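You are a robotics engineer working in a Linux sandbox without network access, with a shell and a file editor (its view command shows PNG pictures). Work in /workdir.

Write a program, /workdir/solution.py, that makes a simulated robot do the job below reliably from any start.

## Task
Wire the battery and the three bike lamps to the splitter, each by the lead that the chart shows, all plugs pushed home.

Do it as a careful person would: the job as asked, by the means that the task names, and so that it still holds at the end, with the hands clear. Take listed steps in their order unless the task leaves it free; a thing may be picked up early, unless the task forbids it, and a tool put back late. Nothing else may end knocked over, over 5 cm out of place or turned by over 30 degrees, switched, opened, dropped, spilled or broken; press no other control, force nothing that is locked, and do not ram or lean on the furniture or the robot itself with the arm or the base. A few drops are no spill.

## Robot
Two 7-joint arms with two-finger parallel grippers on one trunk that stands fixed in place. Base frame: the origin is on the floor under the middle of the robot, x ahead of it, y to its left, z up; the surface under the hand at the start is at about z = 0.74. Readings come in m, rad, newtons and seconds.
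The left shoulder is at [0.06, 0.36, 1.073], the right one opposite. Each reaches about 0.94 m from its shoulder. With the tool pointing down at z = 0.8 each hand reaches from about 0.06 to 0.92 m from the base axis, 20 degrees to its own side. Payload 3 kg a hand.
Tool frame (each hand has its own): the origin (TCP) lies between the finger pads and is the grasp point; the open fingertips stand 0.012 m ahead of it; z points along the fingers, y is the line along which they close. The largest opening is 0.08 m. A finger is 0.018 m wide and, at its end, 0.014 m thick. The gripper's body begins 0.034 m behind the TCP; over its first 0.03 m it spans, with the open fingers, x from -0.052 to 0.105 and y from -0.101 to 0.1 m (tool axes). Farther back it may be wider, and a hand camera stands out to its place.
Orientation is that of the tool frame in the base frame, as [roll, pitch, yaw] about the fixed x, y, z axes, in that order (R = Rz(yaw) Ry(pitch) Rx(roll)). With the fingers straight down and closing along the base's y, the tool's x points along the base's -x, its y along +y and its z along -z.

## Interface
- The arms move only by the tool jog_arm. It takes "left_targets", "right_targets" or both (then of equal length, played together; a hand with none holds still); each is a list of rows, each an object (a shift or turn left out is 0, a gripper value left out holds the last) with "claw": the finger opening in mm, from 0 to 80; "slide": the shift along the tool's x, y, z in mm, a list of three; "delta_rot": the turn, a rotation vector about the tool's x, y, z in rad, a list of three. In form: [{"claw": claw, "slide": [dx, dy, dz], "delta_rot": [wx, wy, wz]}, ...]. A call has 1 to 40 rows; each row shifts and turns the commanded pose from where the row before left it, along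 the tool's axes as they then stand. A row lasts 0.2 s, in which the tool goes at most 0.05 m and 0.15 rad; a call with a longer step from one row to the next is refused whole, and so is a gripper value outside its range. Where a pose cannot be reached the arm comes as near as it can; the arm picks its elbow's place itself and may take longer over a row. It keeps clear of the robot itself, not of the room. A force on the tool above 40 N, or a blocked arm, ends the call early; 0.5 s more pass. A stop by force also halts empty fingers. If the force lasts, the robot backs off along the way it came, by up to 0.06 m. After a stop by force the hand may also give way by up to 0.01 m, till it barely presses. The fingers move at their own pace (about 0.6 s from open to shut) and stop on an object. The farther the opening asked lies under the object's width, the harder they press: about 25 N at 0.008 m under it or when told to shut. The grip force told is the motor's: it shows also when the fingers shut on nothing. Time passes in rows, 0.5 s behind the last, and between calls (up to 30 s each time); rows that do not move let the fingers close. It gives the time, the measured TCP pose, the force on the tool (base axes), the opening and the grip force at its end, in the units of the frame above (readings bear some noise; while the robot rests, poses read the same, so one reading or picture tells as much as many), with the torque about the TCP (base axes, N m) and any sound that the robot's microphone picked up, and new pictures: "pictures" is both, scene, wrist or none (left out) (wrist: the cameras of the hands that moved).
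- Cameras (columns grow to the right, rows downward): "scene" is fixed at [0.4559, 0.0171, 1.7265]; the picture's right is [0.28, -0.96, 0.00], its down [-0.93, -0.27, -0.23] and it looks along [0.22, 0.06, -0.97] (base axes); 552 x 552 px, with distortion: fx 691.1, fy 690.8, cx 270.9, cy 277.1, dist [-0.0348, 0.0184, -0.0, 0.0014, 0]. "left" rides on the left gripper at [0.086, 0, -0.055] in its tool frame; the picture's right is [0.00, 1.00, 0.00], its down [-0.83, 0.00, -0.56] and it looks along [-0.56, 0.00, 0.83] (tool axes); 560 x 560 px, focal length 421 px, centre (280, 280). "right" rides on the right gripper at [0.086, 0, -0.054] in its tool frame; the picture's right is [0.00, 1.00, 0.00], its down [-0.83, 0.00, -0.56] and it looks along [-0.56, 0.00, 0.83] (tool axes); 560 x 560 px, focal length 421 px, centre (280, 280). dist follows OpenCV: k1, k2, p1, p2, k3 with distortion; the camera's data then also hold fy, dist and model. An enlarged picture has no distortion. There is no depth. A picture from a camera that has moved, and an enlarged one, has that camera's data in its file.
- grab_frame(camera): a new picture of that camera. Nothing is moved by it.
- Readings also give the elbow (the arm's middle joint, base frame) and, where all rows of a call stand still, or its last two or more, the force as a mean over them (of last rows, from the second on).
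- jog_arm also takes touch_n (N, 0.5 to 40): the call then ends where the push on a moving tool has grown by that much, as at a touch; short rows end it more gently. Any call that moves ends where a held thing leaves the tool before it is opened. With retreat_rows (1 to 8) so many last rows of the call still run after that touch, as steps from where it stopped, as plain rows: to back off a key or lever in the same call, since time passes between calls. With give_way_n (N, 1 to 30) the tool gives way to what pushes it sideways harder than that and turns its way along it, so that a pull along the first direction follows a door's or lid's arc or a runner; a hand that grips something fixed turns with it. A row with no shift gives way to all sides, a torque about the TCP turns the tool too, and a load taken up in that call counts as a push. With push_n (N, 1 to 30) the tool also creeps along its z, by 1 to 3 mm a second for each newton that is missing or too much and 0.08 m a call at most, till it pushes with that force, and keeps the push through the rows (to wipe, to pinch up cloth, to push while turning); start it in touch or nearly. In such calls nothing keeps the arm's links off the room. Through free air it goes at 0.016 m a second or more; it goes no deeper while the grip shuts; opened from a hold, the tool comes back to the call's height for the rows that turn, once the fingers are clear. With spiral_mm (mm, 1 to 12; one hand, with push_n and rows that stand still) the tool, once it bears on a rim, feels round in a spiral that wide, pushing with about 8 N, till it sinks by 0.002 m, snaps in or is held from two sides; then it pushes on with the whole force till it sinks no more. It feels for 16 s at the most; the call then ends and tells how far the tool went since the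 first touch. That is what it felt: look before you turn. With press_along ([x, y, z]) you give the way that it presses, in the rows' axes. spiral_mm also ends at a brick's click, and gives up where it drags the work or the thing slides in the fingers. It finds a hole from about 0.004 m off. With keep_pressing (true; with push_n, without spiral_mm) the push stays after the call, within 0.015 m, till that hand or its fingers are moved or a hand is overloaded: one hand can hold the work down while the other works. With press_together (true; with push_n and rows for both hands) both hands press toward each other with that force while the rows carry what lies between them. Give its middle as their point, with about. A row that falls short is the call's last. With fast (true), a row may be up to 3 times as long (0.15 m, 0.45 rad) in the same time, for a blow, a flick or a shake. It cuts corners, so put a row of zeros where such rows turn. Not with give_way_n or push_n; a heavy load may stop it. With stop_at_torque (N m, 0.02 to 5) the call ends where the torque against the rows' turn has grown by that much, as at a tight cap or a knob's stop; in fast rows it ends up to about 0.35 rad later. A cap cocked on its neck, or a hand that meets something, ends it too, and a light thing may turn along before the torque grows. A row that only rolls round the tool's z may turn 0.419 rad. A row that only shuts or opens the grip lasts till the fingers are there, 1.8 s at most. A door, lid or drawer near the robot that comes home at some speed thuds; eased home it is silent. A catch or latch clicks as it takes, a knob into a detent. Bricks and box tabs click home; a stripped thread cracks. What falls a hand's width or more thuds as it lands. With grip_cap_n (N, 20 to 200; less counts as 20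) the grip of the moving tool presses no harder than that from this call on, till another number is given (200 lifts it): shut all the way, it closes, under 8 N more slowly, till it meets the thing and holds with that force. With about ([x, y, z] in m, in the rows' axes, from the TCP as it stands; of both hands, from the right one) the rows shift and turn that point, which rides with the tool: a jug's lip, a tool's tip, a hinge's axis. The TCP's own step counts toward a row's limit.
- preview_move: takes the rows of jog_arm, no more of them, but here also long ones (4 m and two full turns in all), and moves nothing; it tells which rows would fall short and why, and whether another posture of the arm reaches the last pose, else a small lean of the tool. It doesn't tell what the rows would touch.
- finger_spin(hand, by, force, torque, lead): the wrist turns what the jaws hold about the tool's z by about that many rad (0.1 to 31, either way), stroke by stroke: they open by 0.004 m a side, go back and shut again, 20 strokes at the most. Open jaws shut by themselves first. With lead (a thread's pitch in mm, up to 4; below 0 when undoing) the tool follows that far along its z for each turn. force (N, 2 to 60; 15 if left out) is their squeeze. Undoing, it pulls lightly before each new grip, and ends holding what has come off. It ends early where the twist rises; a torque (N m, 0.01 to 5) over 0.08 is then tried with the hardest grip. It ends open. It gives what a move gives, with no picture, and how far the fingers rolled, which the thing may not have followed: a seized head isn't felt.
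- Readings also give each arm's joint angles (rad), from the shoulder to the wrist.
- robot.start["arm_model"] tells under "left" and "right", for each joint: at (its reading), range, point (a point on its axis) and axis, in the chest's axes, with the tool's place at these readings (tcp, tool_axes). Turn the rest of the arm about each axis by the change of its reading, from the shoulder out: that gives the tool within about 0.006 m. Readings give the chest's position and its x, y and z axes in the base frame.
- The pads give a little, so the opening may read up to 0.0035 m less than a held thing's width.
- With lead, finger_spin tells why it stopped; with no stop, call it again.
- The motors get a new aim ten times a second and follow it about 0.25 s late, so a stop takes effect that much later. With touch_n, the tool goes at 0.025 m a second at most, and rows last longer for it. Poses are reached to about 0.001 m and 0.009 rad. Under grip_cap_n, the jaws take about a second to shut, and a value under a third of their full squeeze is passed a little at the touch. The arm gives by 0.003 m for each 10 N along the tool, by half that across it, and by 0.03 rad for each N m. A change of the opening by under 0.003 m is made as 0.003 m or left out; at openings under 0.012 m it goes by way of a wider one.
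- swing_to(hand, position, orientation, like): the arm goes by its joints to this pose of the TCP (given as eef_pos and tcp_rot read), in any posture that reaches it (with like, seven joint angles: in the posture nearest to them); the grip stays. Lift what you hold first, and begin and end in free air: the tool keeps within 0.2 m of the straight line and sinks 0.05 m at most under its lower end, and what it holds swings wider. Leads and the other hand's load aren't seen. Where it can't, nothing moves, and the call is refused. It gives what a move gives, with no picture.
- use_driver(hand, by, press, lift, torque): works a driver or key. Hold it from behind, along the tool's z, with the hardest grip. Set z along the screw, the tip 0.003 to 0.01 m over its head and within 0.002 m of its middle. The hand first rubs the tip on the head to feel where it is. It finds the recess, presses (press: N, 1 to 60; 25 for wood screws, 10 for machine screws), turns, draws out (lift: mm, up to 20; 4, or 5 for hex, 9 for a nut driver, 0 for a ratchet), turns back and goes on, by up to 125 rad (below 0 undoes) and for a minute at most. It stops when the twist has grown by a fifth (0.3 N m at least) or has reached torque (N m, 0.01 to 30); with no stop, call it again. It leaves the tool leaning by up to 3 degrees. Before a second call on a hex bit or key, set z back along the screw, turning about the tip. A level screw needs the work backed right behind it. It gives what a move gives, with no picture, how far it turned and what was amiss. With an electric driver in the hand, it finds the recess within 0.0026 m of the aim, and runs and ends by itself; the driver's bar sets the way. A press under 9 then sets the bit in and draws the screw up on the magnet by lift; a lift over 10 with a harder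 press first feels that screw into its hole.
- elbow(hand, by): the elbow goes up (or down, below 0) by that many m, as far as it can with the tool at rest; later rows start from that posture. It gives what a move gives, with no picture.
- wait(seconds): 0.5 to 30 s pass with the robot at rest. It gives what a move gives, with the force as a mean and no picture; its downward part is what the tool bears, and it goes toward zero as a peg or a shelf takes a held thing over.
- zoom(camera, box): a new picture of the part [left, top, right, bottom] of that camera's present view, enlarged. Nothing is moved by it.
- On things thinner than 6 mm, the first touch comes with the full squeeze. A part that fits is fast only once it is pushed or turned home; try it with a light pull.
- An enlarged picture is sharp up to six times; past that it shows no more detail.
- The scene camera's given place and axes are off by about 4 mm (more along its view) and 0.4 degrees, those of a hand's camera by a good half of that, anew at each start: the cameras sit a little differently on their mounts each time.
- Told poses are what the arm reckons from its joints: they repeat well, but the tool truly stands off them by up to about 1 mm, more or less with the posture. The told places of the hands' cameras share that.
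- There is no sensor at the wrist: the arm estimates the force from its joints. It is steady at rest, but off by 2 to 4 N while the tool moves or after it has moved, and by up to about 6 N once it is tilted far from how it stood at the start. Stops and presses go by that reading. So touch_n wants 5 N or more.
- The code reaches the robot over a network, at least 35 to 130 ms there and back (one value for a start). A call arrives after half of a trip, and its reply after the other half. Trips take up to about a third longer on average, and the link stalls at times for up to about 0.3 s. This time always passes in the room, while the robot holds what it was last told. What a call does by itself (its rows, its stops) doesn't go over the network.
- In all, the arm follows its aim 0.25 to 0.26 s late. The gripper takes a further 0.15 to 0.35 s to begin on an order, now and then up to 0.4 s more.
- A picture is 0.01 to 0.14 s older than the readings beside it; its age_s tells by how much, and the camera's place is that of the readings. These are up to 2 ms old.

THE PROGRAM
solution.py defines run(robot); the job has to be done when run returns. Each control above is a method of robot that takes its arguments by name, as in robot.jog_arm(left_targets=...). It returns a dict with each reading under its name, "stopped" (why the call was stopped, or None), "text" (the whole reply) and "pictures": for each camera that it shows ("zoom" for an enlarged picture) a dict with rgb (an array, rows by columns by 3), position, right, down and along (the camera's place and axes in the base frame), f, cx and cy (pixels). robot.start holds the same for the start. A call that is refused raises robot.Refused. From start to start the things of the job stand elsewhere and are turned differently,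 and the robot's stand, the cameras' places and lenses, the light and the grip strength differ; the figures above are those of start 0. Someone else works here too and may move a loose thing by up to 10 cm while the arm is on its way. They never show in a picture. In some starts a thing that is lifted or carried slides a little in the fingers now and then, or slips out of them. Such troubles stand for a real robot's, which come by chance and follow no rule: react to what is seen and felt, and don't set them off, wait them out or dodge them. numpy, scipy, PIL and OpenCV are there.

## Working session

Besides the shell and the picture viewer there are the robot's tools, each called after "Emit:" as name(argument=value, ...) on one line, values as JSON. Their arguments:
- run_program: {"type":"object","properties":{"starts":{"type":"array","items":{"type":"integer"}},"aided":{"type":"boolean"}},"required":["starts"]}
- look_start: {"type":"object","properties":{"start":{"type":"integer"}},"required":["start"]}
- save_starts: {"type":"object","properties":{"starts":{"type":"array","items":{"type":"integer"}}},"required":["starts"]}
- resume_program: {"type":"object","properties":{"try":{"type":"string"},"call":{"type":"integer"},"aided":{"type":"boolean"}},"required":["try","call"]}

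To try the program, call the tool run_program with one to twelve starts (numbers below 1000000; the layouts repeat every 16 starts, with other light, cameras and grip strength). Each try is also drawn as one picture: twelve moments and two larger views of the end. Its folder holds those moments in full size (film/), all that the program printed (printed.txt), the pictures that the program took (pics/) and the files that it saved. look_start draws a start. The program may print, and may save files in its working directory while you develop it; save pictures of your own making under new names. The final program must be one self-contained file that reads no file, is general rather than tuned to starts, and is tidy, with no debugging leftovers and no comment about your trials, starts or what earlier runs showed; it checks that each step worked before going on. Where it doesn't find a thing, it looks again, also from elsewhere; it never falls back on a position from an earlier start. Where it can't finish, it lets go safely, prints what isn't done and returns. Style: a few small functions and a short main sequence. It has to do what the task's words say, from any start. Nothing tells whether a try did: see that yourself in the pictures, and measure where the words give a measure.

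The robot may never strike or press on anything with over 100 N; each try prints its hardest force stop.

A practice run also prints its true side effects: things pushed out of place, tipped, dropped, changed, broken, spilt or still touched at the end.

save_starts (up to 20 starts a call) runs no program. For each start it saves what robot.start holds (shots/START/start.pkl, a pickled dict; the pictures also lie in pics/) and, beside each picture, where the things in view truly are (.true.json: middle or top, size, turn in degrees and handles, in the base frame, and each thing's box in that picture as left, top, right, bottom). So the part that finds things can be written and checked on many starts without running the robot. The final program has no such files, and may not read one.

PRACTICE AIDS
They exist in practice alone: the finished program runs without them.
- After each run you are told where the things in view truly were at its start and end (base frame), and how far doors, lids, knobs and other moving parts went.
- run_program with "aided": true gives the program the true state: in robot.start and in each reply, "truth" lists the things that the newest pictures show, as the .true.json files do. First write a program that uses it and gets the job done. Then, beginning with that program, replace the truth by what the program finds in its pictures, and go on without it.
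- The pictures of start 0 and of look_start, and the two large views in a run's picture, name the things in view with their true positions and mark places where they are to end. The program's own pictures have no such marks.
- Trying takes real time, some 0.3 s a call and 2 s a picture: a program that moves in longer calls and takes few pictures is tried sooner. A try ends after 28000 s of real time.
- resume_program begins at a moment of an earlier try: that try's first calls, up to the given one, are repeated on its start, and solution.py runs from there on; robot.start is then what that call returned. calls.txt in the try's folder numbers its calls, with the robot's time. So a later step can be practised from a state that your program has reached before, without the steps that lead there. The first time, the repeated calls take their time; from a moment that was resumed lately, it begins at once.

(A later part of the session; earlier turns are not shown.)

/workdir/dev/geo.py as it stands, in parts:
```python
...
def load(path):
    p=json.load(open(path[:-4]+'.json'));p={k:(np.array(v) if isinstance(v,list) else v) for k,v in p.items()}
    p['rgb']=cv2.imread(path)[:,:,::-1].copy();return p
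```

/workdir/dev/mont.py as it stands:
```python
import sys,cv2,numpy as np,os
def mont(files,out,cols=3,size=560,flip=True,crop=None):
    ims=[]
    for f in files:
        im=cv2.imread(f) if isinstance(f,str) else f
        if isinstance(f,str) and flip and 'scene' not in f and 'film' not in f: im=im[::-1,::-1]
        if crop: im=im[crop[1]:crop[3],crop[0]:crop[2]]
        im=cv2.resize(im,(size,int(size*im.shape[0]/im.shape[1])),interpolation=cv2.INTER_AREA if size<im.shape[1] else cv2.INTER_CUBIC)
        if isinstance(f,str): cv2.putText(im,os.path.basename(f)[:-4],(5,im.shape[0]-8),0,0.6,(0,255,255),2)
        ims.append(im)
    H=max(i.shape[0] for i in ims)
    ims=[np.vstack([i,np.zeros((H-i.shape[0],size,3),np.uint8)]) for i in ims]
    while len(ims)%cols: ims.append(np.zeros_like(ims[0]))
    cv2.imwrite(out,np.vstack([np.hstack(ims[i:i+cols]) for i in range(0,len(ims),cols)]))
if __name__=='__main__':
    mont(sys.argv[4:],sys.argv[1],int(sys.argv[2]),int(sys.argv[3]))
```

```bash
cd /workdir && cut -c1-230 runs/005_start2/notes.txt | head -120; ls runs/005_start2
```

```text
[5s #2] board [ 0.61  -0.018  0.74   0.   ] 0.6928961 (array([ 0.6116, -0.02  ,  0.7399,  0.0002]), array([ 0.6125, -0.0204,  0.7407,  0.0009])) (np.float64(0.36640799045562744), np.float64(0.5212212204933167)) {'left': array([-0.
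[7s #3] map 0 r(-80,-136,-100) r(-18,266,83) y(-141,-147,-98) y(-106,258,84) b(-35,-206,-88) b(-44,202,89) w(-96,-255,-80) w(-172,144,97)
[7s #3] bring Plug(colour='white', at=array([-0.1717,  0.1442,  0.0065]), heading=np.float64(1.694526984737951)) [-0.234   0.197   0.0065] Grip(hand='left', pose=array([-0.1715,  0.1422,  0.012 ,  1.6945,  0.    ]), opening=0.022)
[11s #4] hover Plug(colour='white', at=array([-0.1717,  0.1442,  0.0065]), heading=np.float64(1.694526984737951)) Plug(colour='white', at=array([-0.1708,  0.1426,  0.0065]), heading=np.float64(1.6969834486380084)) 0.959378
[14s #6] touch 0.01198663529309818
[16s #8] gap 0.012
[26s #12] map 1 r(-77,-136,-100) r(-15,266,83) y(-139,-147,-97) y(-104,257,85) b(-32,-206,-89) b(-41,201,90) w(-97,-180,-74) w(-232,200,98)
[26s #12] bring Plug(colour='yellow', at=array([-0.1387, -0.1465,  0.0065]), heading=np.float64(4.5826443737988125)) [-0.1967 -0.197   0.0065] Grip(hand='right', pose=array([-0.1384, -0.1446,  0.012 , -1.7005,  0.    ]), opening=0
[30s #13] hover Plug(colour='yellow', at=array([-0.1387, -0.1465,  0.0065]), heading=np.float64(4.5826443737988125)) Plug(colour='yellow', at=array([-0.1401, -0.1473,  0.0065]), heading=np.float64(4.571981374227816)) 0.92208934
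[33s #15] touch 0.012386635293098247
[35s #17] gap 0.0118
[43s #21] map 2 r(-78,-136,-99) r(-15,265,83) y(-197,-199,-94) y(-111,195,76) b(-33,-206,-88) b(-41,201,90) w(-100,-184,-68) w(-235,199,103)
[43s #21] bring Plug(colour='yellow', at=array([-0.1111,  0.1951,  0.0065]), heading=np.float64(1.322206596183039)) [-0.1967  0.197   0.0065] Grip(hand='left', pose=array([-0.1116,  0.1931,  0.012 ,  1.3222,  0.    ]), opening=0.0
[46s #22] hover Plug(colour='yellow', at=array([-0.1111,  0.1951,  0.0065]), heading=np.float64(1.322206596183039)) Plug(colour='yellow', at=array([-0.1104,  0.1959,  0.0065]), heading=np.float64(1.335356767980958)) 0.9321498
[49s #24] touch 0.012086635293098169
[52s #26] gap 0.0118
[59s #30] map 3 r(-77,-136,-99) r(-16,266,82) y(-196,-200,-102) y(-197,200,96) b(-32,-206,-88) b(-41,202,90) w(-99,-184,-67) w(-236,200,104)
[59s #30] bring Plug(colour='white', at=array([-0.0988, -0.1843,  0.0065]), heading=np.float64(5.108290621357074)) [-0.234  -0.197   0.0065] Grip(hand='right', pose=array([-0.0996, -0.1824,  0.012 , -0.8258,  0.    ]), opening=0.0
[63s #31] hover Plug(colour='white', at=array([-0.0988, -0.1843,  0.0065]), heading=np.float64(5.108290621357074)) Plug(colour='white', at=array([-0.0996, -0.1841,  0.0065]), heading=np.float64(5.094138770864782)) 0.9356459
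[66s #33] touch 0.012286635293098258
[68s #35] gap 0.0118
[77s #39] map 4 r(-78,-136,-100) r(-15,266,81) y(-197,-200,-102) y(-197,200,97) b(-33,-206,-90) b(-41,201,90) w(-233,-198,-92) w(-235,203,105)
[77s #39] bring Plug(colour='red', at=array([-0.0782, -0.1361,  0.0065]), heading=np.float64(4.542218330418578)) [-0.1593 -0.197   0.0065] None
[77s #39] rake right [-0.0544 -0.1283]
[83s #41] touch 0.013586635293098226
[88s #43] map 5 r(-122,-123,-113) r(-17,266,81) y(-197,-200,-102) y(-198,200,97) b(-31,-206,-89) b(-41,201,90) w(-233,-198,-92) w(-236,203,105)
[88s #43] bring Plug(colour='red', at=array([-0.1225, -0.1234,  0.0065]), heading=np.float64(4.304553066199716)) [-0.1593 -0.197   0.0065] Grip(hand='left', pose=array([-0.1217, -0.1215,  0.012 , -1.9786,  0.    ]), opening=0.022)
[93s #44] hover Plug(colour='red', at=array([-0.1225, -0.1234,  0.0065]), heading=np.float64(4.304553066199716)) Plug(colour='red', at=array([-0.124 , -0.1237,  0.0065]), heading=np.float64(4.31106042834926)) 0.9379053
[96s #46] touch 0.011886635293098191
[98s #48] gap 0.0118
[106s #52] map 6 r(-158,-201,-93) r(-35,183,70) y(-197,-200,-102) y(-197,200,97) b(-32,-220,-93) b(-52,183,85) w(-233,-198,-92) w(-235,203,109)
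[106s #52] bring Plug(colour='blue', at=array([-0.0519,  0.1833,  0.0065]), heading=np.float64(1.480948781215184)) [-0.122   0.197   0.0065] None
[106s #52] rake left [-0.0353  0.1467]
[113s #54] touch 0.013386635293098248
[119s #56] map 7 r(-164,-225,-101) r(-113,176,90) y(-196,-200,-102) y(-197,200,97) b(-31,-219,-91) b(-130,170,106) w(-233,-198,-92) w(-235,203,106)
[119s #56] bring Plug(colour='blue', at=array([-0.1297,  0.1696,  0.0065]), heading=np.float64(1.845154175773021)) [-0.122   0.197   0.0065] None
[119s #56] trouble no hold on the blue lead
[121s #57] map 8 r(-165,-224,-101) r(-113,176,89) y(-197,-199,-103) y(-197,200,97) b(-31,-218,-93) b(-130,169,106) w(-233,-197,-92) w(-235,203,105)
[121s #57] bring Plug(colour='blue', at=array([-0.1298,  0.1695,  0.0065]), heading=np.float64(1.85265063565929)) [-0.122   0.197   0.0065] None
[121s #57] trouble no hold on the blue lead
[124s #58] map 9 r(-164,-225,-101) r(-113,176,90) y(-196,-200,-102) y(-197,200,97) b(-32,-219,-92) b(-130,169,106) w(-233,-198,-92) w(-235,203,109)
[124s #58] bring Plug(colour='blue', at=array([-0.1296,  0.169 ,  0.0065]), heading=np.float64(1.8466641776793478)) [-0.122   0.197   0.0065] None
[124s #58] trouble no hold on the blue lead
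[125s #59] map 10 r(-165,-226,-101) r(-113,175,89) y(-197,-201,-102) y(-197,200,97) b(-31,-220,-92) b(-130,169,106) w(-233,-199,-91) w(-235,203,109)
[125s #59] bring Plug(colour='red', at=array([-0.1646, -0.2261,  0.0065]), heading=np.float64(4.524258839957404)) [-0.1593 -0.197   0.0065] None
[125s #59] cable grip Grip(hand='right', pose=array([-0.1562, -0.1888,  0.012 , -1.7321,  0.    ]), opening=0.013999999999999999) 0.038178594324017476
[133s #62] touch 0.012086635293098169
[136s #64] gap 0.0027
[143s #68] map 11 r(-161,-203,-100) r(-108,196,83) y(-198,-202,-101) y(-197,199,96) b(-32,-220,-91) b(-127,170,113) w(-234,-199,-91) w(-235,203,104)
[143s #68] bring Plug(colour='blue', at=array([-0.1267,  0.1696,  0.0065]), heading=np.float64(1.9676787818590074)) [-0.122   0.197   0.0065] None
[143s #68] trouble no hold on the blue lead
[145s #69] map 12 r(-160,-202,-100) r(-108,197,84) y(-196,-200,-102) y(-197,200,97) b(-31,-219,-91) b(-126,170,112) w(-233,-198,-91) w(-234,204,110)
[145s #69] bring Plug(colour='blue', at=array([-0.1264,  0.1702,  0.0065]), heading=np.float64(1.9599837667582112)) [-0.122   0.197   0.0065] None
[145s #69] trouble no hold on the blue lead
[147s #70] map 13 r(-160,-202,-100) r(-108,197,83) y(-197,-200,-102) y(-197,200,97) b(-31,-219,-91) b(-127,171,112) w(-233,-198,-92) w(-234,203,110)
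[147s #70] bring Plug(colour='blue', at=array([-0.1269,  0.1706,  0.0065]), heading=np.float64(1.9581944006788279)) [-0.122   0.197   0.0065] None
[147s #70] trouble no hold on the blue lead
[149s #71] map 14 r(-161,-202,-101) r(-109,197,83) y(-197,-200,-102) y(-197,200,96) b(-31,-219,-91) b(-127,171,113) w(-234,-198,-91) w(-235,203,105)
[149s #71] bring Plug(colour='blue', at=array([-0.1272,  0.1706,  0.0065]), heading=np.float64(1.9693804026093733)) [-0.122   0.197   0.0065] None
[149s #71] trouble no hold on the blue lead
[150s #72] map 15 r(-161,-202,-101) r(-109,197,83) y(-197,-200,-102) y(-197,200,96) b(-31,-219,-91) b(-127,171,112) w(-233,-198,-91) w(-235,203,106)
[150s #72] bring Plug(colour='blue', at=array([-0.1271,  0.1707,  0.0065]), heading=np.float64(1.961749122491095)) [-0.122   0.197   0.0065] None
[150s #72] trouble no hold on the blue lead
[152s #73] map 16 r(-160,-202,-100) r(-107,199,83) y(-197,-200,-102) y(-196,202,97) b(-31,-219,-92) b(-125,172,113) w(-233,-198,-92) w(-234,205,105)
[152s #73] bring Plug(colour='blue', at=array([-0.1254,  0.1722,  0.0065]), heading=np.float64(1.9692747421243568)) [-0.122   0.197   0.0065] None
[152s #73] trouble no hold on the blue lead
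[154s #74] map 17 r(-160,-203,-100) r(-108,198,83) y(-196,-201,-102) y(-197,200,97) b(-30,-220,-91) b(-127,171,113) w(-233,-199,-91) w(-235,204,109)
[154s #74] bring Plug(colour='blue', at=array([-0.1265,  0.1708,  0.0065]), heading=np.float64(1.9690316776379102)) [-0.122   0.197   0.0065] None
[154s #74] trouble no hold on the blue lead
[156s #75] map 18 r(-161,-202,-100) r(-109,197,82) y(-197,-200,-103) y(-197,200,96) b(-31,-219,-92) b(-127,170,113) w(-233,-198,-93) w(-235,203,111)
[156s #75] bring Plug(colour='blue', at=array([-0.127 ,  0.1704,  0.0065]), heading=np.float64(1.9761151403712198)) [-0.122   0.197   0.0065] None
[156s #75] trouble no hold on the blue lead
[158s #76] map 19 r(-160,-202,-101) r(-108,197,83) y(-196,-200,-102) y(-197,200,97) b(-30,-219,-91) b(-127,171,113) w(-233,-198,-92) w(-235,204,110)
[158s #76] bring Plug(colour='blue', at=array([-0.1268,  0.1706,  0.0065]), heading=np.float64(1.9679508910557877)) [-0.122   0.197   0.0065] None
[158s #76] trouble no hold on the blue lead
[159s #77] map 20 r(-161,-202,-101) r(-109,197,82) y(-197,-200,-102) y(-197,200,96) b(-31,-219,-91) b(-127,170,112) w(-234,-198,-92) w(-236,203,105)
[159s #77] bring Plug(colour='blue', at=array([-0.1272,  0.1705,  0.0065]), heading=np.float64(1.9616478933336685)) [-0.122   0.197   0.0065] None
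[159s #77] trouble no hold on the blue lead
[161s #78] map 21 r(-160,-202,-101) r(-109,197,82) y(-197,-200,-101) y(-197,200,97) b(-31,-219,-92) b(-127,170,113) w(-233,-198,-92) w(-235,203,110)
[161s #78] bring Plug(colour='blue', at=array([-0.127 ,  0.1704,  0.0065]), heading=np.float64(1.9750455189053995)) [-0.122   0.197   0.0065] None
[161s #78] trouble no hold on the blue lead
[163s #79] map 22 r(-160,-203,-100) r(-108,197,83) y(-196,-200,-102) y(-197,200,96) b(-31,-219,-91) b(-127,171,113) w(-233,-198,-92) w(-235,203,110)
[163s #79] bring Plug(colour='blue', at=array([-0.1269,  0.171 ,  0.0065]), heading=np.float64(1.9668258904278126)) [-0.122   0.197   0.0065] None
[163s #79] trouble no hold on the blue lead
[165s #80] map 23 r(-160,-202,-100) r(-108,197,82) y(-196,-200,-102) y(-197,200,96) b(-31,-220,-92) b(-127,170,113) w(-233,-198,-92) w(-235,204,110)
[165s #80] bring Plug(colour='blue', at=array([-0.1267,  0.1704,  0.0065]), heading=np.float64(1.9654444804752076)) [-0.122   0.197   0.0065] None
[165s #80] trouble no hold on the blue lead
[166s #81] map 24 r(-161,-202,-101) r(-109,197,83) y(-197,-200,-103) y(-197,200,96) b(-31,-220,-91) b(-127,171,112) w(-233,-198,-91) w(-235,204,109)
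[168s #82] map 25 r(-160,-202,-100) r(-109,197,83) y(-197,-200,-102) y(-197,200,97) b(-31,-219,-91) b(-127,170,113) w(-233,-198,-93) w(-235,203,105)
[168s #82] wire Plug(colour='blue', at=array([-0.127 ,  0.1705,  0.0065]), heading=np.float64(1.965434572603269)) ['BAR', 'bar lamp'] None
[168s #82] bring Plug(colour='blue', at=array([-0.127 ,  0.1705,  0.0065]), heading=np.float64(1.965434572603269)) [-0.122   0.197   0.0065] None
[168s #82] trouble no hold on the blue lead
[170s #83] map 26 r(-160,-202,-100) r(-108,197,83) y(-196,-200,-102) y(-197,200,96) b(-31,-219,-92) b(-127,170,112) w(-233,-198,-92) w(-234,203,110)
[170s #83] wire Plug(colour='blue', at=array([-0.1268,  0.1705,  0.0065]), heading=np.float64(1.962870351181965)) ['BAR', 'bar lamp'] None
[170s #83] bring Plug(colour='blue', at=array([-0.1268,  0.1705,  0.0065]), heading=np.float64(1.962870351181965)) [-0.122   0.197   0.0065] None
[170s #83] trouble no hold on the blue lead
[172s #84] map 27 r(-160,-202,-100) r(-109,199,83) y(-197,-200,-102) y(-197,201,97) b(-31,-219,-92) b(-127,172,113) w(-233,-198,-92) w(-235,204,111)
[172s #84] wire Plug(colour='blue', at=array([-0.127 ,  0.1719,  0.0065]), heading=np.float64(1.9682012455498066)) ['BAR', 'bar lamp'] None
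[172s #84] bring Plug(colour='blue', at=array([-0.127 ,  0.1719,  0.0065]), heading=np.float64(1.9682012455498066)) [-0.122   0.197   0.0065] None
[172s #84] trouble no hold on the blue lead
[174s #85] map 28 r(-160,-202,-100) r(-108,197,82) y(-196,-200,-102) y(-197,200,97) b(-30,-219,-92) b(-127,170,113) w(-233,-197,-93) w(-234,203,109)
[174s #85] wire Plug(colour='blue', at=array([-0.1266,  0.1703,  0.0065]), heading=np.float64(1.9704986507444324)) ['BAR', 'bar lamp'] None
[174s #85] bring Plug(colour='blue', at=array([-0.1266,  0.1703,  0.0065]), heading=np.float64(1.9704986507444324)) [-0.122   0.197   0.0065] None
[174s #85] trouble no hold on the blue lead
[175s #86] map 29 r(-160,-202,-101) r(-109,197,83) y(-196,-200,-102) y(-197,200,96) b(-30,-219,-92) b(-127,171,113) w(-232,-198,-92) w(-235,203,105)
[175s #86] wire Plug(colour='blue', at=array([-0.1271,  0.1707,  0.0065]), heading=np.float64(1.9775364087341396)) ['BAR', 'bar lamp'] None
[175s #86] bring Plug(colour='blue', at=array([-0.1271,  0.1707,  0.0065]), heading=np.float64(1.9775364087341396)) [-0.122   0.197   0.0065] None
[175s #86] trouble no hold on the blue lead
[177s #87] map 30 r(-161,-202,-100) r(-109,197,82) y(-197,-200,-101) y(-197,200,96) b(-31,-219,-91) b(-127,170,114) w(-233,-198,-92) w(-235,203,105)
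[177s #87] wire Plug(colour='blue', at=array([-0.127 ,  0.1705,  0.0065]), heading=np.float64(1.9819190871921049)) ['BAR', 'bar lamp'] None
[177s #87] bring Plug(colour='blue', at=array([-0.127 ,  0.1705,  0.0065]), heading=np.float64(1.9819190871921049)) [-0.122   0.197   0.0065] None
[177s #87] trouble no hold on the blue lead
[179s #88] map 31 r(-160,-202,-101) r(-108,197,83) y(-196,-200,-102) y(-197,200,97) b(-31,-219,-92) b(-127,170,112) w(-233,-198,-92) w(-235,204,109)
[179s #88] wire Plug(colour='blue', at=array([-0.1267,  0.1705,  0.0065]), heading=np.float64(1.9613491224662658)) ['BAR', 'bar lamp'] None
[179s #88] bring Plug(colour='blue', at=array([-0.1267,  0.1705,  0.0065]), heading=np.float64(1.9613491224662658)) [-0.122   0.197   0.0065] None
[179s #88] trouble no hold on the blue lead
[180s #89] map 32 r(-159,-201,-100) r(-108,197,83) y(-195,-199,-102) y(-197,200,97) b(-30,-217,-90) b(-127,170,113) w(-232,-197,-91) w(-235,203,106)
[180s #89] wire Plug(colour='blue', at=array([-0.1268,  0.1705,  0.0065]), heading=np.float64(1.9653708115995439)) ['BAR', 'bar lamp'] None
[180s #89] bring Plug(colour='blue', at=array([-0.1268,  0.1705,  0.0065]), heading=np.float64(1.9653708115995439)) [-0.122   0.197   0.0065] None
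[180s #89] trouble no hold on the blue lead
calls.txt
film
film.png
log.pkl
map00.png
map01.png
map02.png
map03.png
map04.png
map05.png
map06.png
map07.png
map08.png
map09.png
map10.png
map11.png
map12.png
map13.png
map14.png
map15.png
map16.png
map17.png
map18.png
map19.png
map20.png
map21.png
map22.png
map23.png
map24.png
map25.png
map26.png
map27.png
map28.png
map29.png
map30.png
map31.png
map32.png
map33.png
map34.png
map35.png
map36.png
map37.png
map38.png
map39.png
map40.png
notes.txt
pics
printed.txt
solution.py
```

```bash
cd /workdir && cat > dev/nv.py <<'EOF'
import sys,re
# compact view of notes
def short(l):
    l=re.sub(r"np\.float64\(([^)]*)\)",r"\1",l)
    def plug(m):
        v=[float(x) for x in m.group(2).split(',')]
        import math
        return f"{m.group(1)[0]}({v[0]*1000:.0f},{v[1]*1000:.0f},{(math.degrees(float(m.group(3)))+180)%360-180:.0f})"
    l=re.sub(r"Plug\(colour='(\w+)', at=array\(\[([^\]]*)\]\), heading=([-\d.e]+)\)",plug,l)
    def grip(m):
        v=[float(x) for x in m.group(2).split(',')]
        return f"G{m.group(1)[0].upper()}({v[0]*1000:.0f},{v[1]*1000:.0f},{v[3]*57.3:.0f})"
    l=re.sub(r"Grip\(hand='(\w+)', pose=array\(\[([^\]]*)\]\), opening=[-\d.e]+\)",grip,l)
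    l=re.sub(r"(\d\.\d{4})\d+",r"\1",l)
    return re.sub(r" +"," ",l.rstrip())
pat=re.compile(sys.argv[2]) if len(sys.argv)>2 else None
last=None
for l in open(sys.argv[1]+'/notes.txt'):
    if pat and not pat.search(l): continue
    print(short(l)[:int(sys.argv[3]) if len(sys.argv)>3 else 260])
EOF
for s in 0 1 2 3; do echo == $s; python3 dev/nv.py runs/005_start$s 'trouble|recover' 150 | cut -d']' -f2- | uniq -c; done
python3 dev/nv.py runs/005_start2 pushed 420
python3 dev/mont.py /tmp/m.png 2 740 runs/005_start2/map0{0,5,6,7}.png runs/005_start2/map{11,33,36,40}.png; python3 - <<'EOF'
import cv2
im=cv2.imread('/tmp/m.png'); print(im.shape)
EOF
```

```text
== 0
== 1
      2  trouble the fingers came down on something
      3  trouble the grip missed
== 2
     24  trouble no hold on the blue lead
== 3
      6  trouble no hold on the blue lead
      1  trouble the fingers came down on something
      1  trouble the red plug did not go into IN
      1  trouble the white plug did not go into HELMET
[202s #99] pushed IN [-0.0023 0. 0.0059] 0.0001 [ 0.0011 0.0009 -0.0002 0.0009 -0.021 ] ['heard: snap', 'stops so far: 1, the hardest at 40 N', 'stopped in row 3 (right hand): it sank and bears again, or is held from two sides; the commanded pose is now the measured one']
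[244s #120] pushed battery [-0.002 0. 0.0055] -0.0001 [ 0.0024 0.001 0.0002 -0.0034 -0.017 ] ['heard: snap', 'stops so far: 2, the hardest at 40 N', 'stopped in row 3 (left hand): it sank and bears again, or is held from two sides; the commanded pose is now the measured one']
[269s #132] pushed TAIL [-0.0022 0. 0.0063] 8.6635e-05 [ 0.0012 0.0009 -0. 0.0019 -0.014 ] ['heard: snap', 'stops so far: 2, the hardest at 40 N', 'stopped in row 3 (right hand): it sank and bears again, or is held from two sides; the commanded pose is now the measured one']
[293s #144] pushed tail lamp [-0.0022 0. 0.0056] 0.0001 [ 0.0012 0.0009 -0. -0.0033 -0.016 ] ['heard: snap', 'stops so far: 3, the hardest at 40 N', 'stopped in row 3 (left hand): it sank and bears again, or is held from two sides; the commanded pose is now the measured one']
[319s #156] pushed HELMET [-0.0017 0. 0.0055] 0.0002 [ 0.0019 0.0007 -0.0001 -0.0031 -0.019 ] ['heard: snap', 'stops so far: 3, the hardest at 40 N', 'stopped in row 3 (right hand): it sank and bears again, or is held from two sides; the commanded pose is now the measured one']
[348s #168] pushed helmet lamp [-0.0015 0. 0.0068] 0.0001 [ 0.0004 0.0008 0.0001 -0.0176 -0.021 ] ['heard: snap', 'stops so far: 4, the hardest at 40 N', 'stopped in row 3 (right hand): it sank and bears again, or is held from two sides; the commanded pose is now the measured one']
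(1200, 1480, 3)
```

View /tmp/m.png

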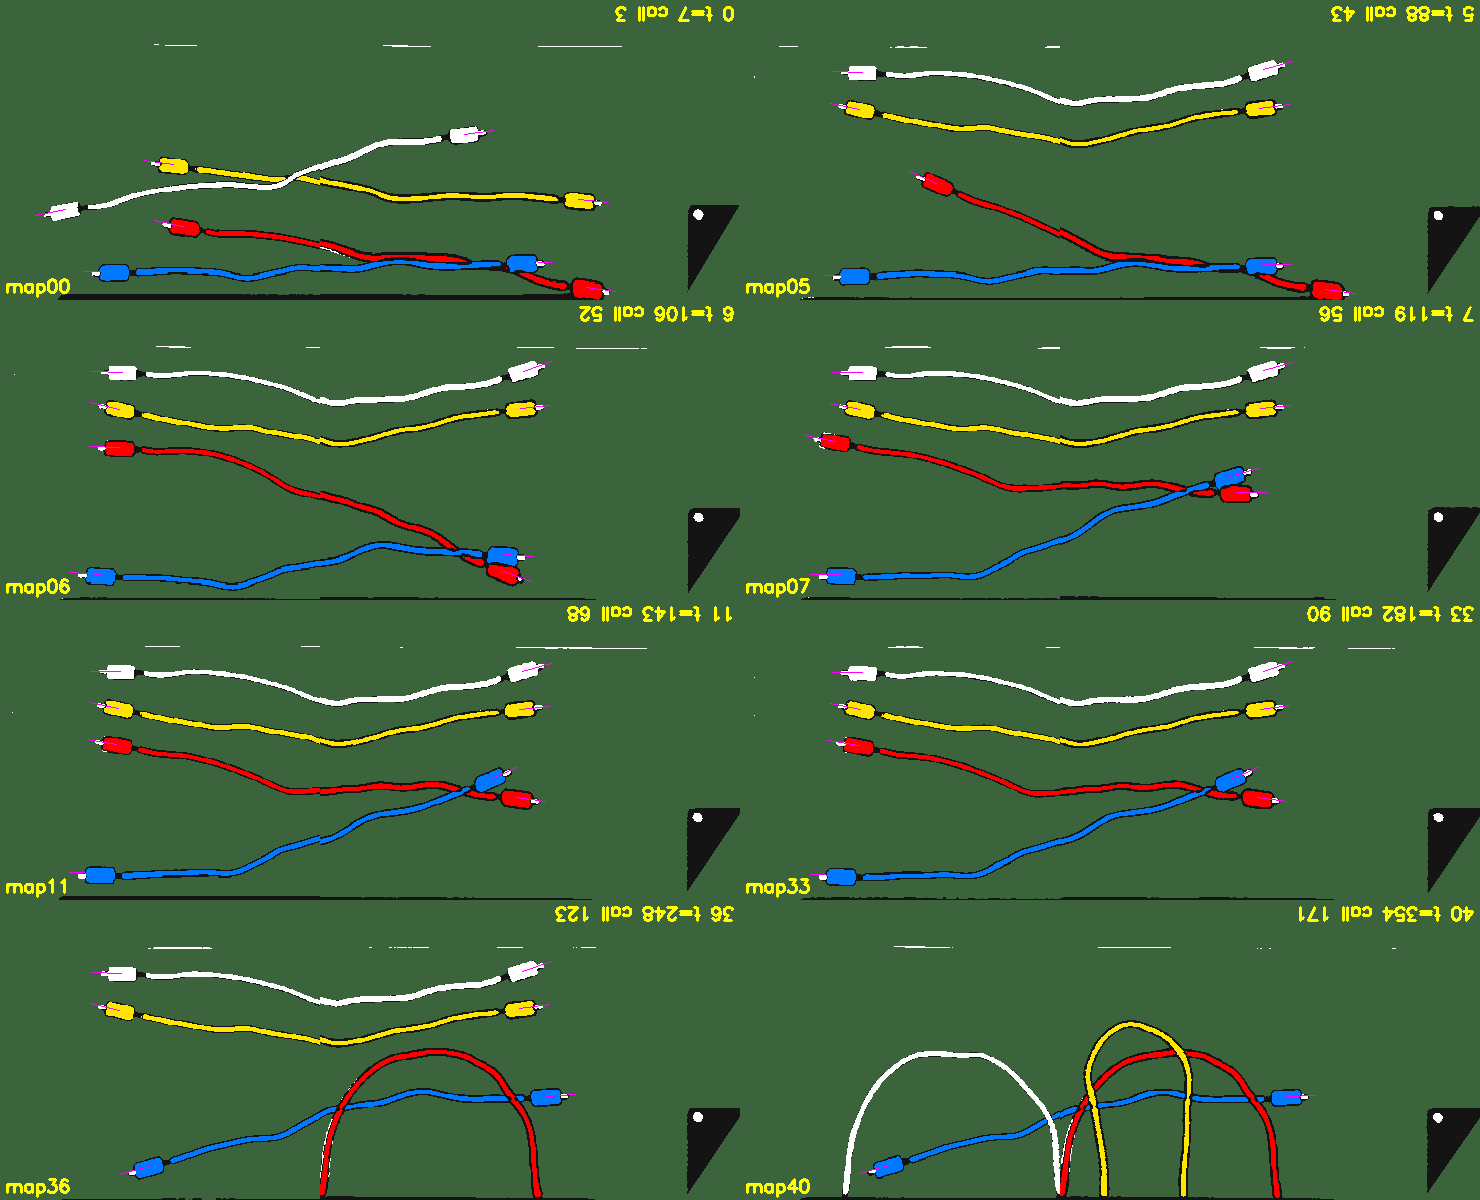

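```bash
cd /workdir && sed -i "s/and 'film' not in f:/and 'film' not in f and 'map' not in f:/" dev/mont.py && python3 dev/nv.py runs/005_start0 'bring|rake|cable|wire|gap' 130 | cut -d']' -f2- | awk '{printf "%s |", $0} /bring|wire/{print ""}' | head -70; ls runs/005_start0/map* | wc -l
```

```text
 bring y(-152,199,91) [-0.234 0.197 0.0065] GL(-152,197,91) |
 gap 0.0118 | bring y(-150,-196,-84) [-0.234 -0.197 0.0065] GR(-150,-194,-84) |
 gap 0.0118 | bring w(-104,-196,-86) [-0.1967 -0.197 0.0065] None |
 cable grip GR(-106,-153,-92) 0.0438 | gap 0.0029 | bring r(-61,293,76) [-0.1593 0.197 0.0065] None |
 rake left [-0.0402 0.2852] | bring r(-127,287,109) [-0.1593 0.197 0.0065] GL(-126,285,99) |
 gap 0.0118 | bring r(-179,225,126) [-0.1593 0.197 0.0065] None |
 cable grip GL(-158,197,104) 0.0357 | gap 0.0029 | bring b(-55,-266,-92) [-0.122 -0.197 0.0065] None |
 rake right [-0.0318 -0.2579] | bring r(-54,-150,-112) [-0.1593 -0.197 0.0065] None |
 rake right [-0.0205 -0.1091] | bring r(-176,217,120) [-0.1593 0.197 0.0065] None |
 cable grip GL(-156,183,96) 0.0397 | gap 0.0029 | bring r(-121,-171,-121) [-0.1593 -0.197 0.0065] GL(-120,-169,-121) |
 gap 0.0122 | bring y(-236,-201,-90) [-0.234 -0.197 0.0065] None |
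 cable grip GR(-236,-164,-92) 0.0362 | gap 0.0029 | bring y(-235,-199,-90) [-0.234 -0.197 0.0065] None |
 cable grip GR(-235,-158,-89) 0.0405 | gap 0.0032 | bring y(-236,-197,-90) [-0.234 -0.197 0.0065] None |
 cable grip GR(-236,-161,-90) 0.0360 | gap 0.0029 | bring y(-235,-197,-90) [-0.234 -0.197 0.0065] None |
 cable grip GR(-236,-159,-90) 0.0380 | gap 0.0026 | bring y(-236,-196,-90) [-0.234 -0.197 0.0065] None |
 cable grip GR(-237,-159,-89) 0.0376 | gap 0.0026 | bring y(-235,-198,-89) [-0.234 -0.197 0.0065] None |
 cable grip GR(-236,-162,-88) 0.0352 | gap 0.0032 | bring y(-236,-198,-89) [-0.234 -0.197 0.0065] None |
 cable grip GR(-236,-160,-89) 0.0379 | gap 0.0029 | bring y(-235,-198,-89) [-0.234 -0.197 0.0065] None |
 cable grip GR(-236,-155,-88) 0.0432 | gap 0.0029 | bring y(-236,-199,-90) [-0.234 -0.197 0.0065] None |
 cable grip GR(-236,-160,-88) 0.0390 | gap 0.0029 | bring y(-235,-197,-89) [-0.234 -0.197 0.0065] None |
 cable grip GR(-236,-162,-89) 0.0348 | gap 0.0029 | bring y(-235,-198,-89) [-0.234 -0.197 0.0065] None |
 cable grip GR(-236,-161,-90) 0.0366 | gap 0.0029 | bring y(-236,-198,-90) [-0.234 -0.197 0.0065] None |
 cable grip GR(-236,-162,-90) 0.0355 | gap 0.0032 | bring y(-235,-197,-88) [-0.234 -0.197 0.0065] None |
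 cable grip GR(-236,-162,-90) 0.0353 | gap 0.0029 | bring y(-235,-198,-90) [-0.234 -0.197 0.0065] None |
 cable grip GR(-236,-161,-90) 0.0368 | gap 0.0026 | wire b(-28,133,95) ['BAR', 'bar lamp'] None |
 bring b(-28,133,95) [-0.122 0.197 0.0065] None |
 rake right [-0.02 -0.1308] | wire b(-28,133,96) ['BAR', 'bar lamp'] None |
 bring b(-28,133,96) [-0.122 0.197 0.0065] None |
 rake right [-0.019 -0.1241] | wire b(-28,133,96) ['BAR', 'bar lamp'] None |
 bring b(-28,133,96) [-0.122 0.197 0.0065] None |
 rake right [-0.0185 -0.1161] | wire b(-28,133,95) ['BAR', 'bar lamp'] None |
 bring b(-28,133,95) [-0.122 0.197 0.0065] None |
 rake right [-0.02 -0.1318] | wire b(-28,133,96) ['BAR', 'bar lamp'] None |
 bring b(-28,133,96) [-0.122 0.197 0.0065] None |
 rake right [-0.0203 -0.1326] | wire b(-28,133,97) ['BAR', 'bar lamp'] None |
 bring b(-28,133,97) [-0.122 0.197 0.0065] None |
 rake right [-0.0196 -0.1295] | wire b(-28,133,95) ['BAR', 'bar lamp'] None |
 bring b(-28,133,95) [-0.122 0.197 0.0065] None |
 rake right [-0.0204 -0.0913] | wire b(-29,134,96) ['BAR', 'bar lamp'] None |
 bring b(-29,134,96) [-0.122 0.197 0.0065] None |
 rake right [-0.0197 -0.1269] | wire r(-162,-199,-93) ['IN', 'battery'] GL(-162,-197,-93) |
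 gap 0.0118 | wire r(-167,199,108) ['battery'] GL(-166,197,98) |
 gap 0.0118 | wire w(-57,171,48) ['HELMET', 'helmet lamp'] None |
 bring w(-57,171,48) [-0.1967 0.197 0.0065] None |
 cable grip GL(-88,129,40) 0.0518 | gap 0.0029 | wire w(-202,197,101) ['HELMET', 'helmet lamp'] GL(-202,195,101) |
 gap 0.0118 | wire w(-189,-249,-70) ['helmet lamp'] GR(-190,-247,-70) |
 gap 0.0118 | wire y(-235,-199,-89) ['TAIL', 'tail lamp'] GL(-235,-197,-89) |
 gap 0.0122 | wire y(-236,228,60) ['tail lamp'] GL(-237,226,60) |
 gap 0.0118 |41
```

```bash
cd /workdir && python3 dev/mont.py /tmp/m.png 3 500 runs/005_start0/map{00,02,03,04,05,06,07,08,09,10,24,26,27,33,35,36,38,40}.png
```

```text
(no output)
```

View /tmp/m.png

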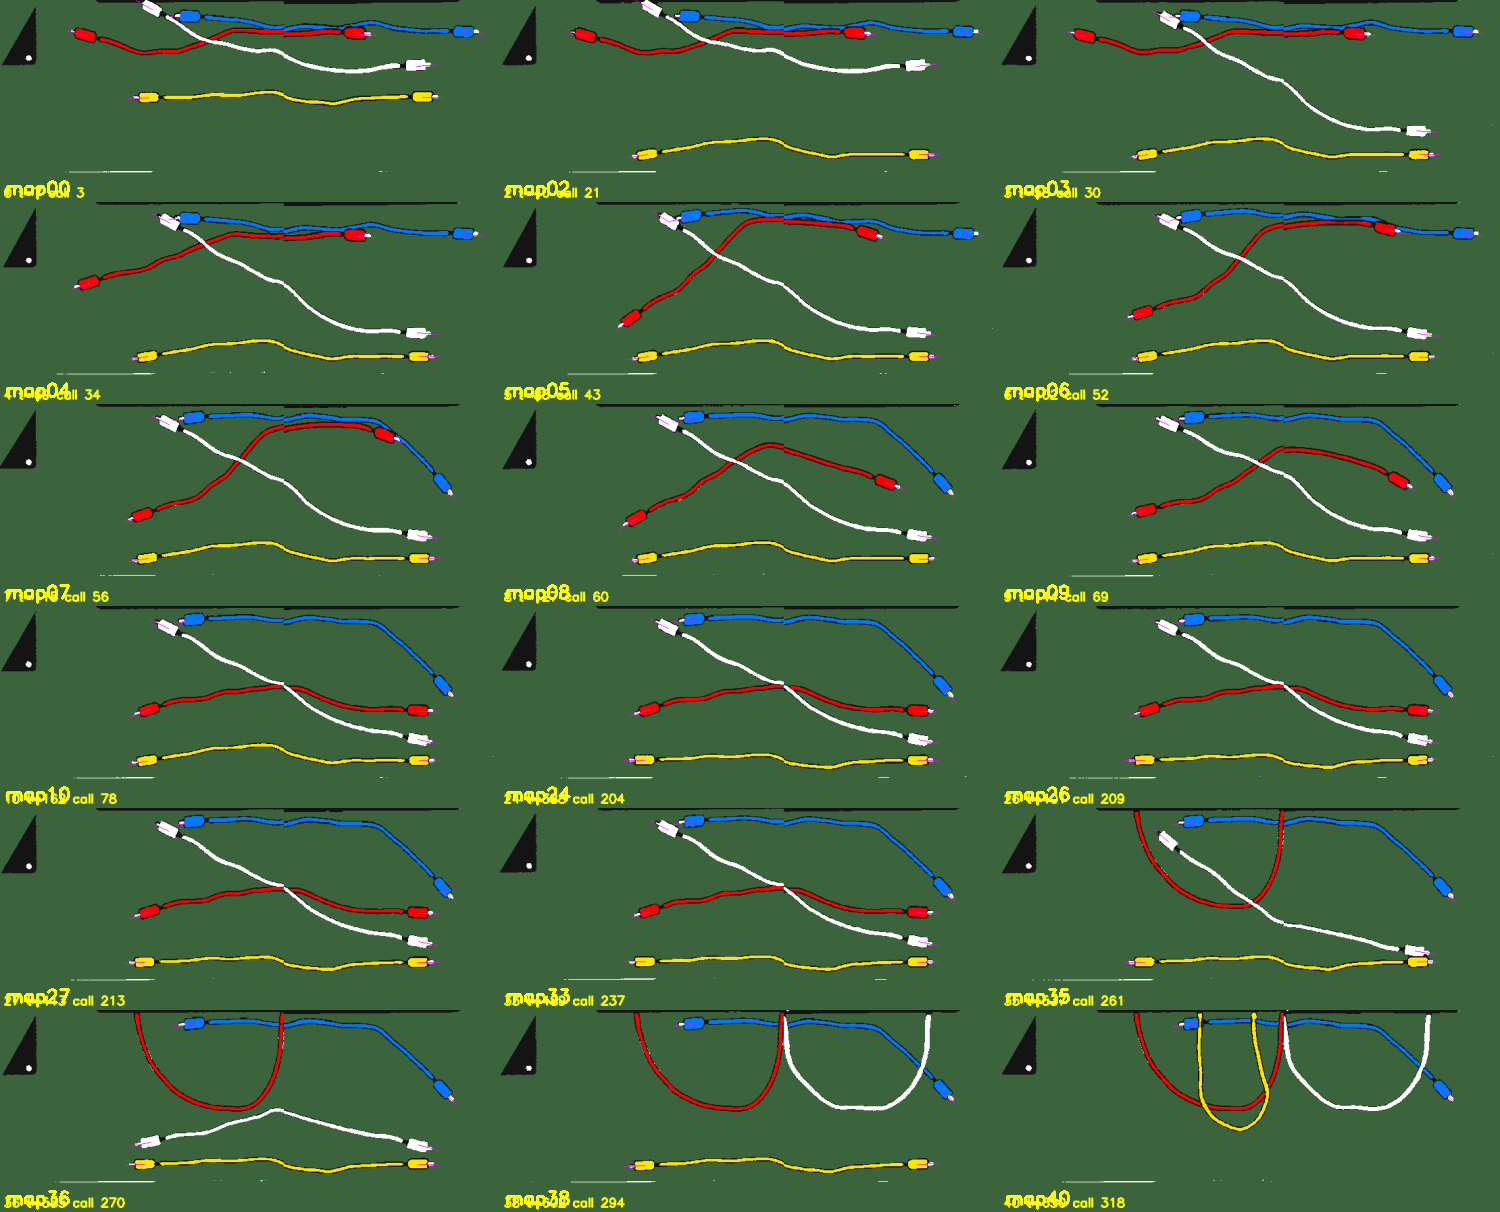

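```bash
cd /workdir && for s in 0 1 2 3; do grep -A1 '\] rake' runs/005_start$s/notes.txt | grep -v '^--' | cut -c1-50 | paste - - | cut -d']' -f1- | tr -s ' ' ; done; sed -n 208,216p runs/005_start0/calls.txt | cut -c1-200; ls runs/005_start0/pics | sed -n '120,135p'
```

```text
[58s #30] rake left [-0.0402 0.2852]	[63s #32] touch 0.014519328401324083
[102s #52] rake right [-0.0318 -0.2579]	[108s #54] touch 0.014119328401324016
[115s #56] rake right [-0.0205 -0.1091]	[121s #58] touch 0.01911932840132402
[389s #205] rake right [-0.02 -0.1308]	[395s #207] touch 0.01911932840132402
[401s #209] rake right [-0.019 -0.1241]	[406s #211] touch 0.019519328401324088
[413s #213] rake right [-0.0185 -0.1161]	[419s #215] touch 0.019619328401324077
[426s #217] rake right [-0.02 -0.1318]	[432s #219] touch 0.01911932840132402
[439s #221] rake right [-0.0203 -0.1326]	[445s #223] touch 0.01931932840132411
[452s #225] rake right [-0.0196 -0.1295]	[458s #227] touch 0.01921932840132412
[464s #229] rake right [-0.0204 -0.0913]	[470s #231] touch 0.01811932840132402
[477s #233] rake right [-0.0197 -0.1269]	[483s #235] touch 0.01921932840132412
[168s #93] rake left [-0.0325 0.2342]	[173s #95] touch 0.013799671729534889
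[199s #106] rake right [-0.0301 -0.1251]	[204s #108] touch 0.01689967172953488
[228s #119] rake right [-0.0816 -0.1869]	[234s #121] touch 0.0136996717295349
[257s #132] rake left [-0.0176 0.0601]	[263s #134] touch 0.0176996717295349
[270s #136] rake left [-0.0176 0.0829]	[276s #138] touch 0.017299671729534834
[282s #140] rake left [-0.0228 0.1366]	[288s #142] touch 0.01889967172953488
[296s #144] rake right [-0.0175 -0.153 ]	[302s #146] touch 0.02209967172953486
[310s #148] rake right [-0.0175 -0.1551]	[315s #150] touch 0.019299671729534836
[321s #152] rake right [-0.0175 -0.1562]	[326s #154] touch 0.021899671729534883
[333s #156] rake right [-0.0175 -0.1579]	[339s #158] touch 0.019199671729534847
[77s #39] rake right [-0.0544 -0.1283]	[83s #41] touch 0.013586635293098226
[106s #52] rake left [-0.0353 0.1467]	[113s #54] touch 0.013386635293098248
[46s #21] rake left [-0.0729 0.2395]	[51s #23] touch 0.013946134243503883
[74s #34] rake right [-0.0653 -0.1426]	[79s #36] touch 0.014046134243503872
[102s #47] rake left [-0.0465 0.1434]	[108s #49] touch 0.014046134243503872
[398s #205] rake left [-0.0186 0.0504]	[404s #207] touch 0.01754613424350382
[411s #209] rake left [-0.0175 0.1198]	[417s #211] touch 0.01954613424350382
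[434s #219] rake right [-0.0183 -0.1061]	[439s #221] touch 0.019446134243503832
[446s #223] rake right [-0.0398 -0.1191]	[452s #225] touch 0.01414613424350386
[459s #227] rake right [-0.0809 -0.1475]	[465s #229] touch 0.014046134243503872
208 398.8 s jog_arm
209 401.2 s jog_arm
210 404.6 s jog_arm
211 406.4 s jog_arm
212 410.1 s jog_arm
213 413.2 s jog_arm
214 417.4 s jog_arm
215 419.1 s jog_arm
216 422.7 s jog_arm
151_right.png
155_left.json
155_left.png
155_right.json
155_right.png
161_right.json
161_right.png
165_left.json
165_left.png
165_right.json
165_right.png
171_right.json
171_right.png
175_left.json
175_left.png
175_right.json
```

```bash
cd /workdir && ls runs/005_start0/film runs/005_start1/film | head -40; python3 -c "
import cv2
print(cv2.imread('runs/005_start0/film/'+sorted(__import__('os').listdir('runs/005_start0/film'))[0]).shape)"
```

```text
runs/005_start0/film:
00_0s.png
01_24s.png
02_58s.png
03_80s.png
04_115s.png
05_149s.png
06_210s.png
07_262s.png
08_366s.png
09_456s.png
10_599s.png
11_650s.png

runs/005_start1/film:
00_0s.png
01_23s.png
02_56s.png
03_81s.png
04_108s.png
05_155s.png
06_196s.png
07_276s.png
08_346s.png
09_432s.png
10_598s.png
11_655s.png
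(400, 640, 3)
```

View /workdir/runs/005_start1/film.png

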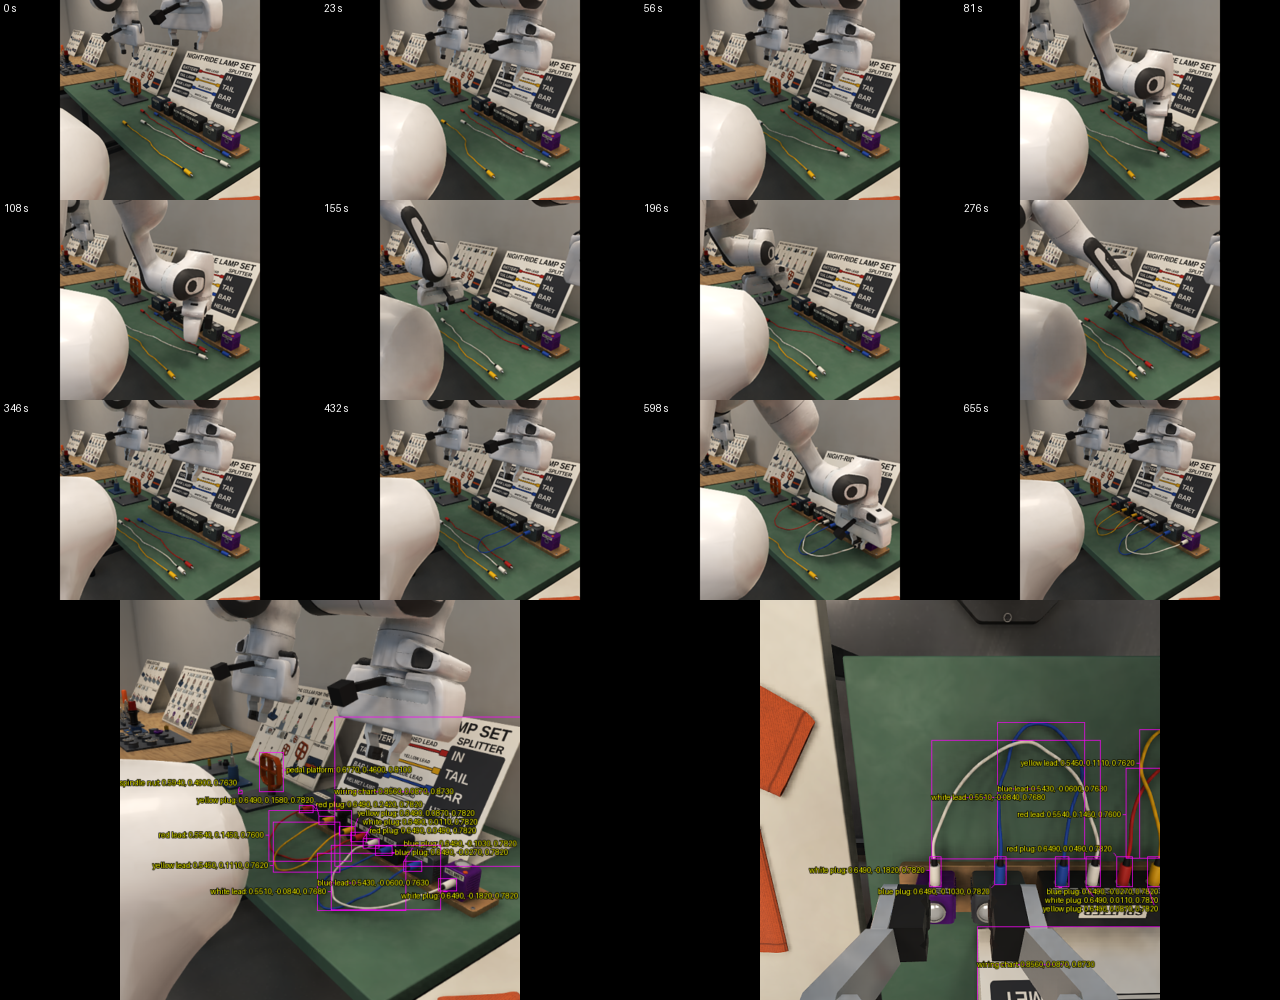

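```bash
cd /workdir && python3 - <<'EOF'
import json,glob,numpy as np,pickle
for s in range(16):
    f=glob.glob(f'shots/{s}/pics/*scene*.true.json')[0]
    d=json.load(open(f))
    things=d if isinstance(d,list) else d.get('things',d)
    if s==0: print(str(things)[:600])
    break
EOF
```

```text
[{'name': 'blue lead', 'centre': [0.719, 0.017, 0.743], 'corners': [[0.709, -0.164, 0.746], [0.709, -0.164, 0.746], [0.729, 0.197, 0.746], [0.729, 0.197, 0.746]], 'top_z': 0.746, 'box': [206, 225, 442, 306]}, {'name': 'blue plug', 'centre': [0.73, 0.218, 0.746], 'size': [0.013, 0.013, 0.046], 'yaw': -3.0, 'tilt': 90, 'foot_top_z': [0.74, 0.753], 'box': [178, 214, 208, 228]}, {'name': 'blue plug', 'centre': [0.708, -0.185, 0.746], 'size': [0.013, 0.013, 0.046], 'yaw': 177.0, 'tilt': 90, 'foot_top_z': [0.74, 0.753], 'box': [440, 303, 473, 317]}, {'name': 'red lead', 'centre': [0.698, 0.174, 0.74
```

```bash
cd /workdir && python3 - <<'EOF'
import json,glob,numpy as np,pickle
for s in range(16):
    th={}
    for f in glob.glob(f'shots/{s}/pics/*.true.json'):
        for t in json.load(open(f)): th[(t['name'],tuple(t['centre']))]=t
    ped=[t for t in th.values() if t['name']=='pedal platform'][0]['centre']
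    o=np.array([ped[0]-0.014,ped[1]-0.43])
    out=[]
    for c in ('red','yellow','blue','white'):
        ps=sorted([t['centre'] for t in th.values() if t['name']==c+' plug'],key=lambda p:-p[1])
        out.append(c[0]+' '+' '.join(f"({(o[0]-p[0])*1000:3.0f},{(p[1]-o[1])*1000:4.0f})" for p in ps))
    print(s,o.round(3),' | '.join(out))
EOF
```

```text
Traceback (most recent call last):
  File "<stdin>", line 5, in <module>
TypeError: string indices must be integers, not 'str'
```

```bash
cd /workdir && python3 - <<'EOF'
import json,glob,numpy as np,pickle
for s in range(16):
    th={}
    for f in glob.glob(f'shots/{s}/pics/*.true.json'):
        d=json.load(open(f))
        for t in (d if isinstance(d,list) else d['things']): th[(t['name'],tuple(t['centre']))]=t
    ped=[t for t in th.values() if t['name']=='pedal platform'][0]['centre']
    o=np.array([ped[0]-0.014,ped[1]-0.43])
    out=[]
    for c in ('red','yellow','blue','white'):
        ps=sorted([t['centre'] for t in th.values() if t['name']==c+' plug'],key=lambda p:-p[1])
        out.append(c[0]+' '+' '.join(f"({(o[0]-p[0])*1000:3.0f},{(p[1]-o[1])*1000:4.0f})" for p in ps))
    print(s,o.round(3),' | '.join(out))
EOF
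```

```text
0 [0.763 0.08 ] r ( 59, 290) ( 56,-106) | y (152, 199) (151,-204) | b ( 33, 138) ( 55,-265) | w ( 21, 192) (104,-194)
1 [0.663 0.03 ] r ( 56, 243) ( 73,-160) | y (186, 179) (187,-225) | b ( 23, 175) ( 20,-229) | w (116, 141) ( 65,-259)
2 [ 0.613 -0.02 ] r ( 18, 263) ( 79,-136) | y (106, 255) (140,-147) | b ( 43, 198) ( 33,-206) | w (171, 140) ( 95,-254)
3 [0.613 0.03 ] r ( 41, 251) ( 87,-149) | y (101, 244) ( 18,-150) | b ( 21, 157) ( 35,-246) | w (105, 134) (174,-264)
4 [ 0.713 -0.07 ] r ( 26, 237) ( 68,-164) | y (148, 160) (178,-242) | b ( 18, 170) ( 35,-233) | w ( 71, 254) (191,-131)
5 [0.763 0.08 ] r ( 49, 321) ( 59, -83) | y (140, 246) (201,-149) | b ( 31, 231) ( 18,-172) | w (116, 138) (158,-264)
6 [ 0.613 -0.02 ] r ( 85, 265) ( 73,-139) | y ( 99, 341) (139, -61) | b ( 17, 231) ( 40,-172) | w (202, 130) (111,-246)
7 [ 0.663 -0.07 ] r (104, 265) (100,-133) | y (122, 198) ( 52,-198) | b ( 25, 236) ( 26,-167) | w ( 60, 135) ( 69,-269)
8 [ 0.613 -0.07 ] r ( 58, 154) ( 49,-250) | y (119, 321) (150, -82) | b ( 39, 244) ( 26,-159) | w (101, 170) ( 98,-234)
9 [ 0.613 -0.02 ] r ( 30, 270) ( 65,-130) | y ( 93, 249) (156,-150) | b ( 47, 163) ( 32,-238) | w ( 86, 130) (135,-270)
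10 [ 0.613 -0.07 ] r ( 59, 279) ( 86,-124) | y (115, 294) (183,-104) | b ( 54, 164) ( 63,-240) | w (118, 153) (109,-251)
11 [0.663 0.08 ] r ( 71, 235) ( 60,-168) | y (140, 284) (127,-120) | b ( 24, 143) ( 29,-260) | w ( 99, 137) (120,-266)
12 [ 0.663 -0.07 ] r ( 74, 300) ( 60,-103) | y (153, 217) (213,-181) | b ( 48, 167) ( 18,-235) | w (102, 187) ( 99,-216)
13 [ 0.663 -0.02 ] r ( 87, 238) ( 89,-165) | y (129, 264) (166,-138) | b ( 28, 139) ( 14,-265) | w (108, 160) (107,-244)
14 [ 0.613 -0.02 ] r ( 61, 280) ( 69,-124) | y (172, 132) ( 88,-261) | b ( 33, 162) ( 18,-242) | w (114, 150) (163,-249)
15 [ 0.663 -0.07 ] r (103, 257) ( 95,-147) | y (156, 159) (194,-243) | b ( 58, 145) ( 65,-258) | w (133, 144) (126,-258)
```

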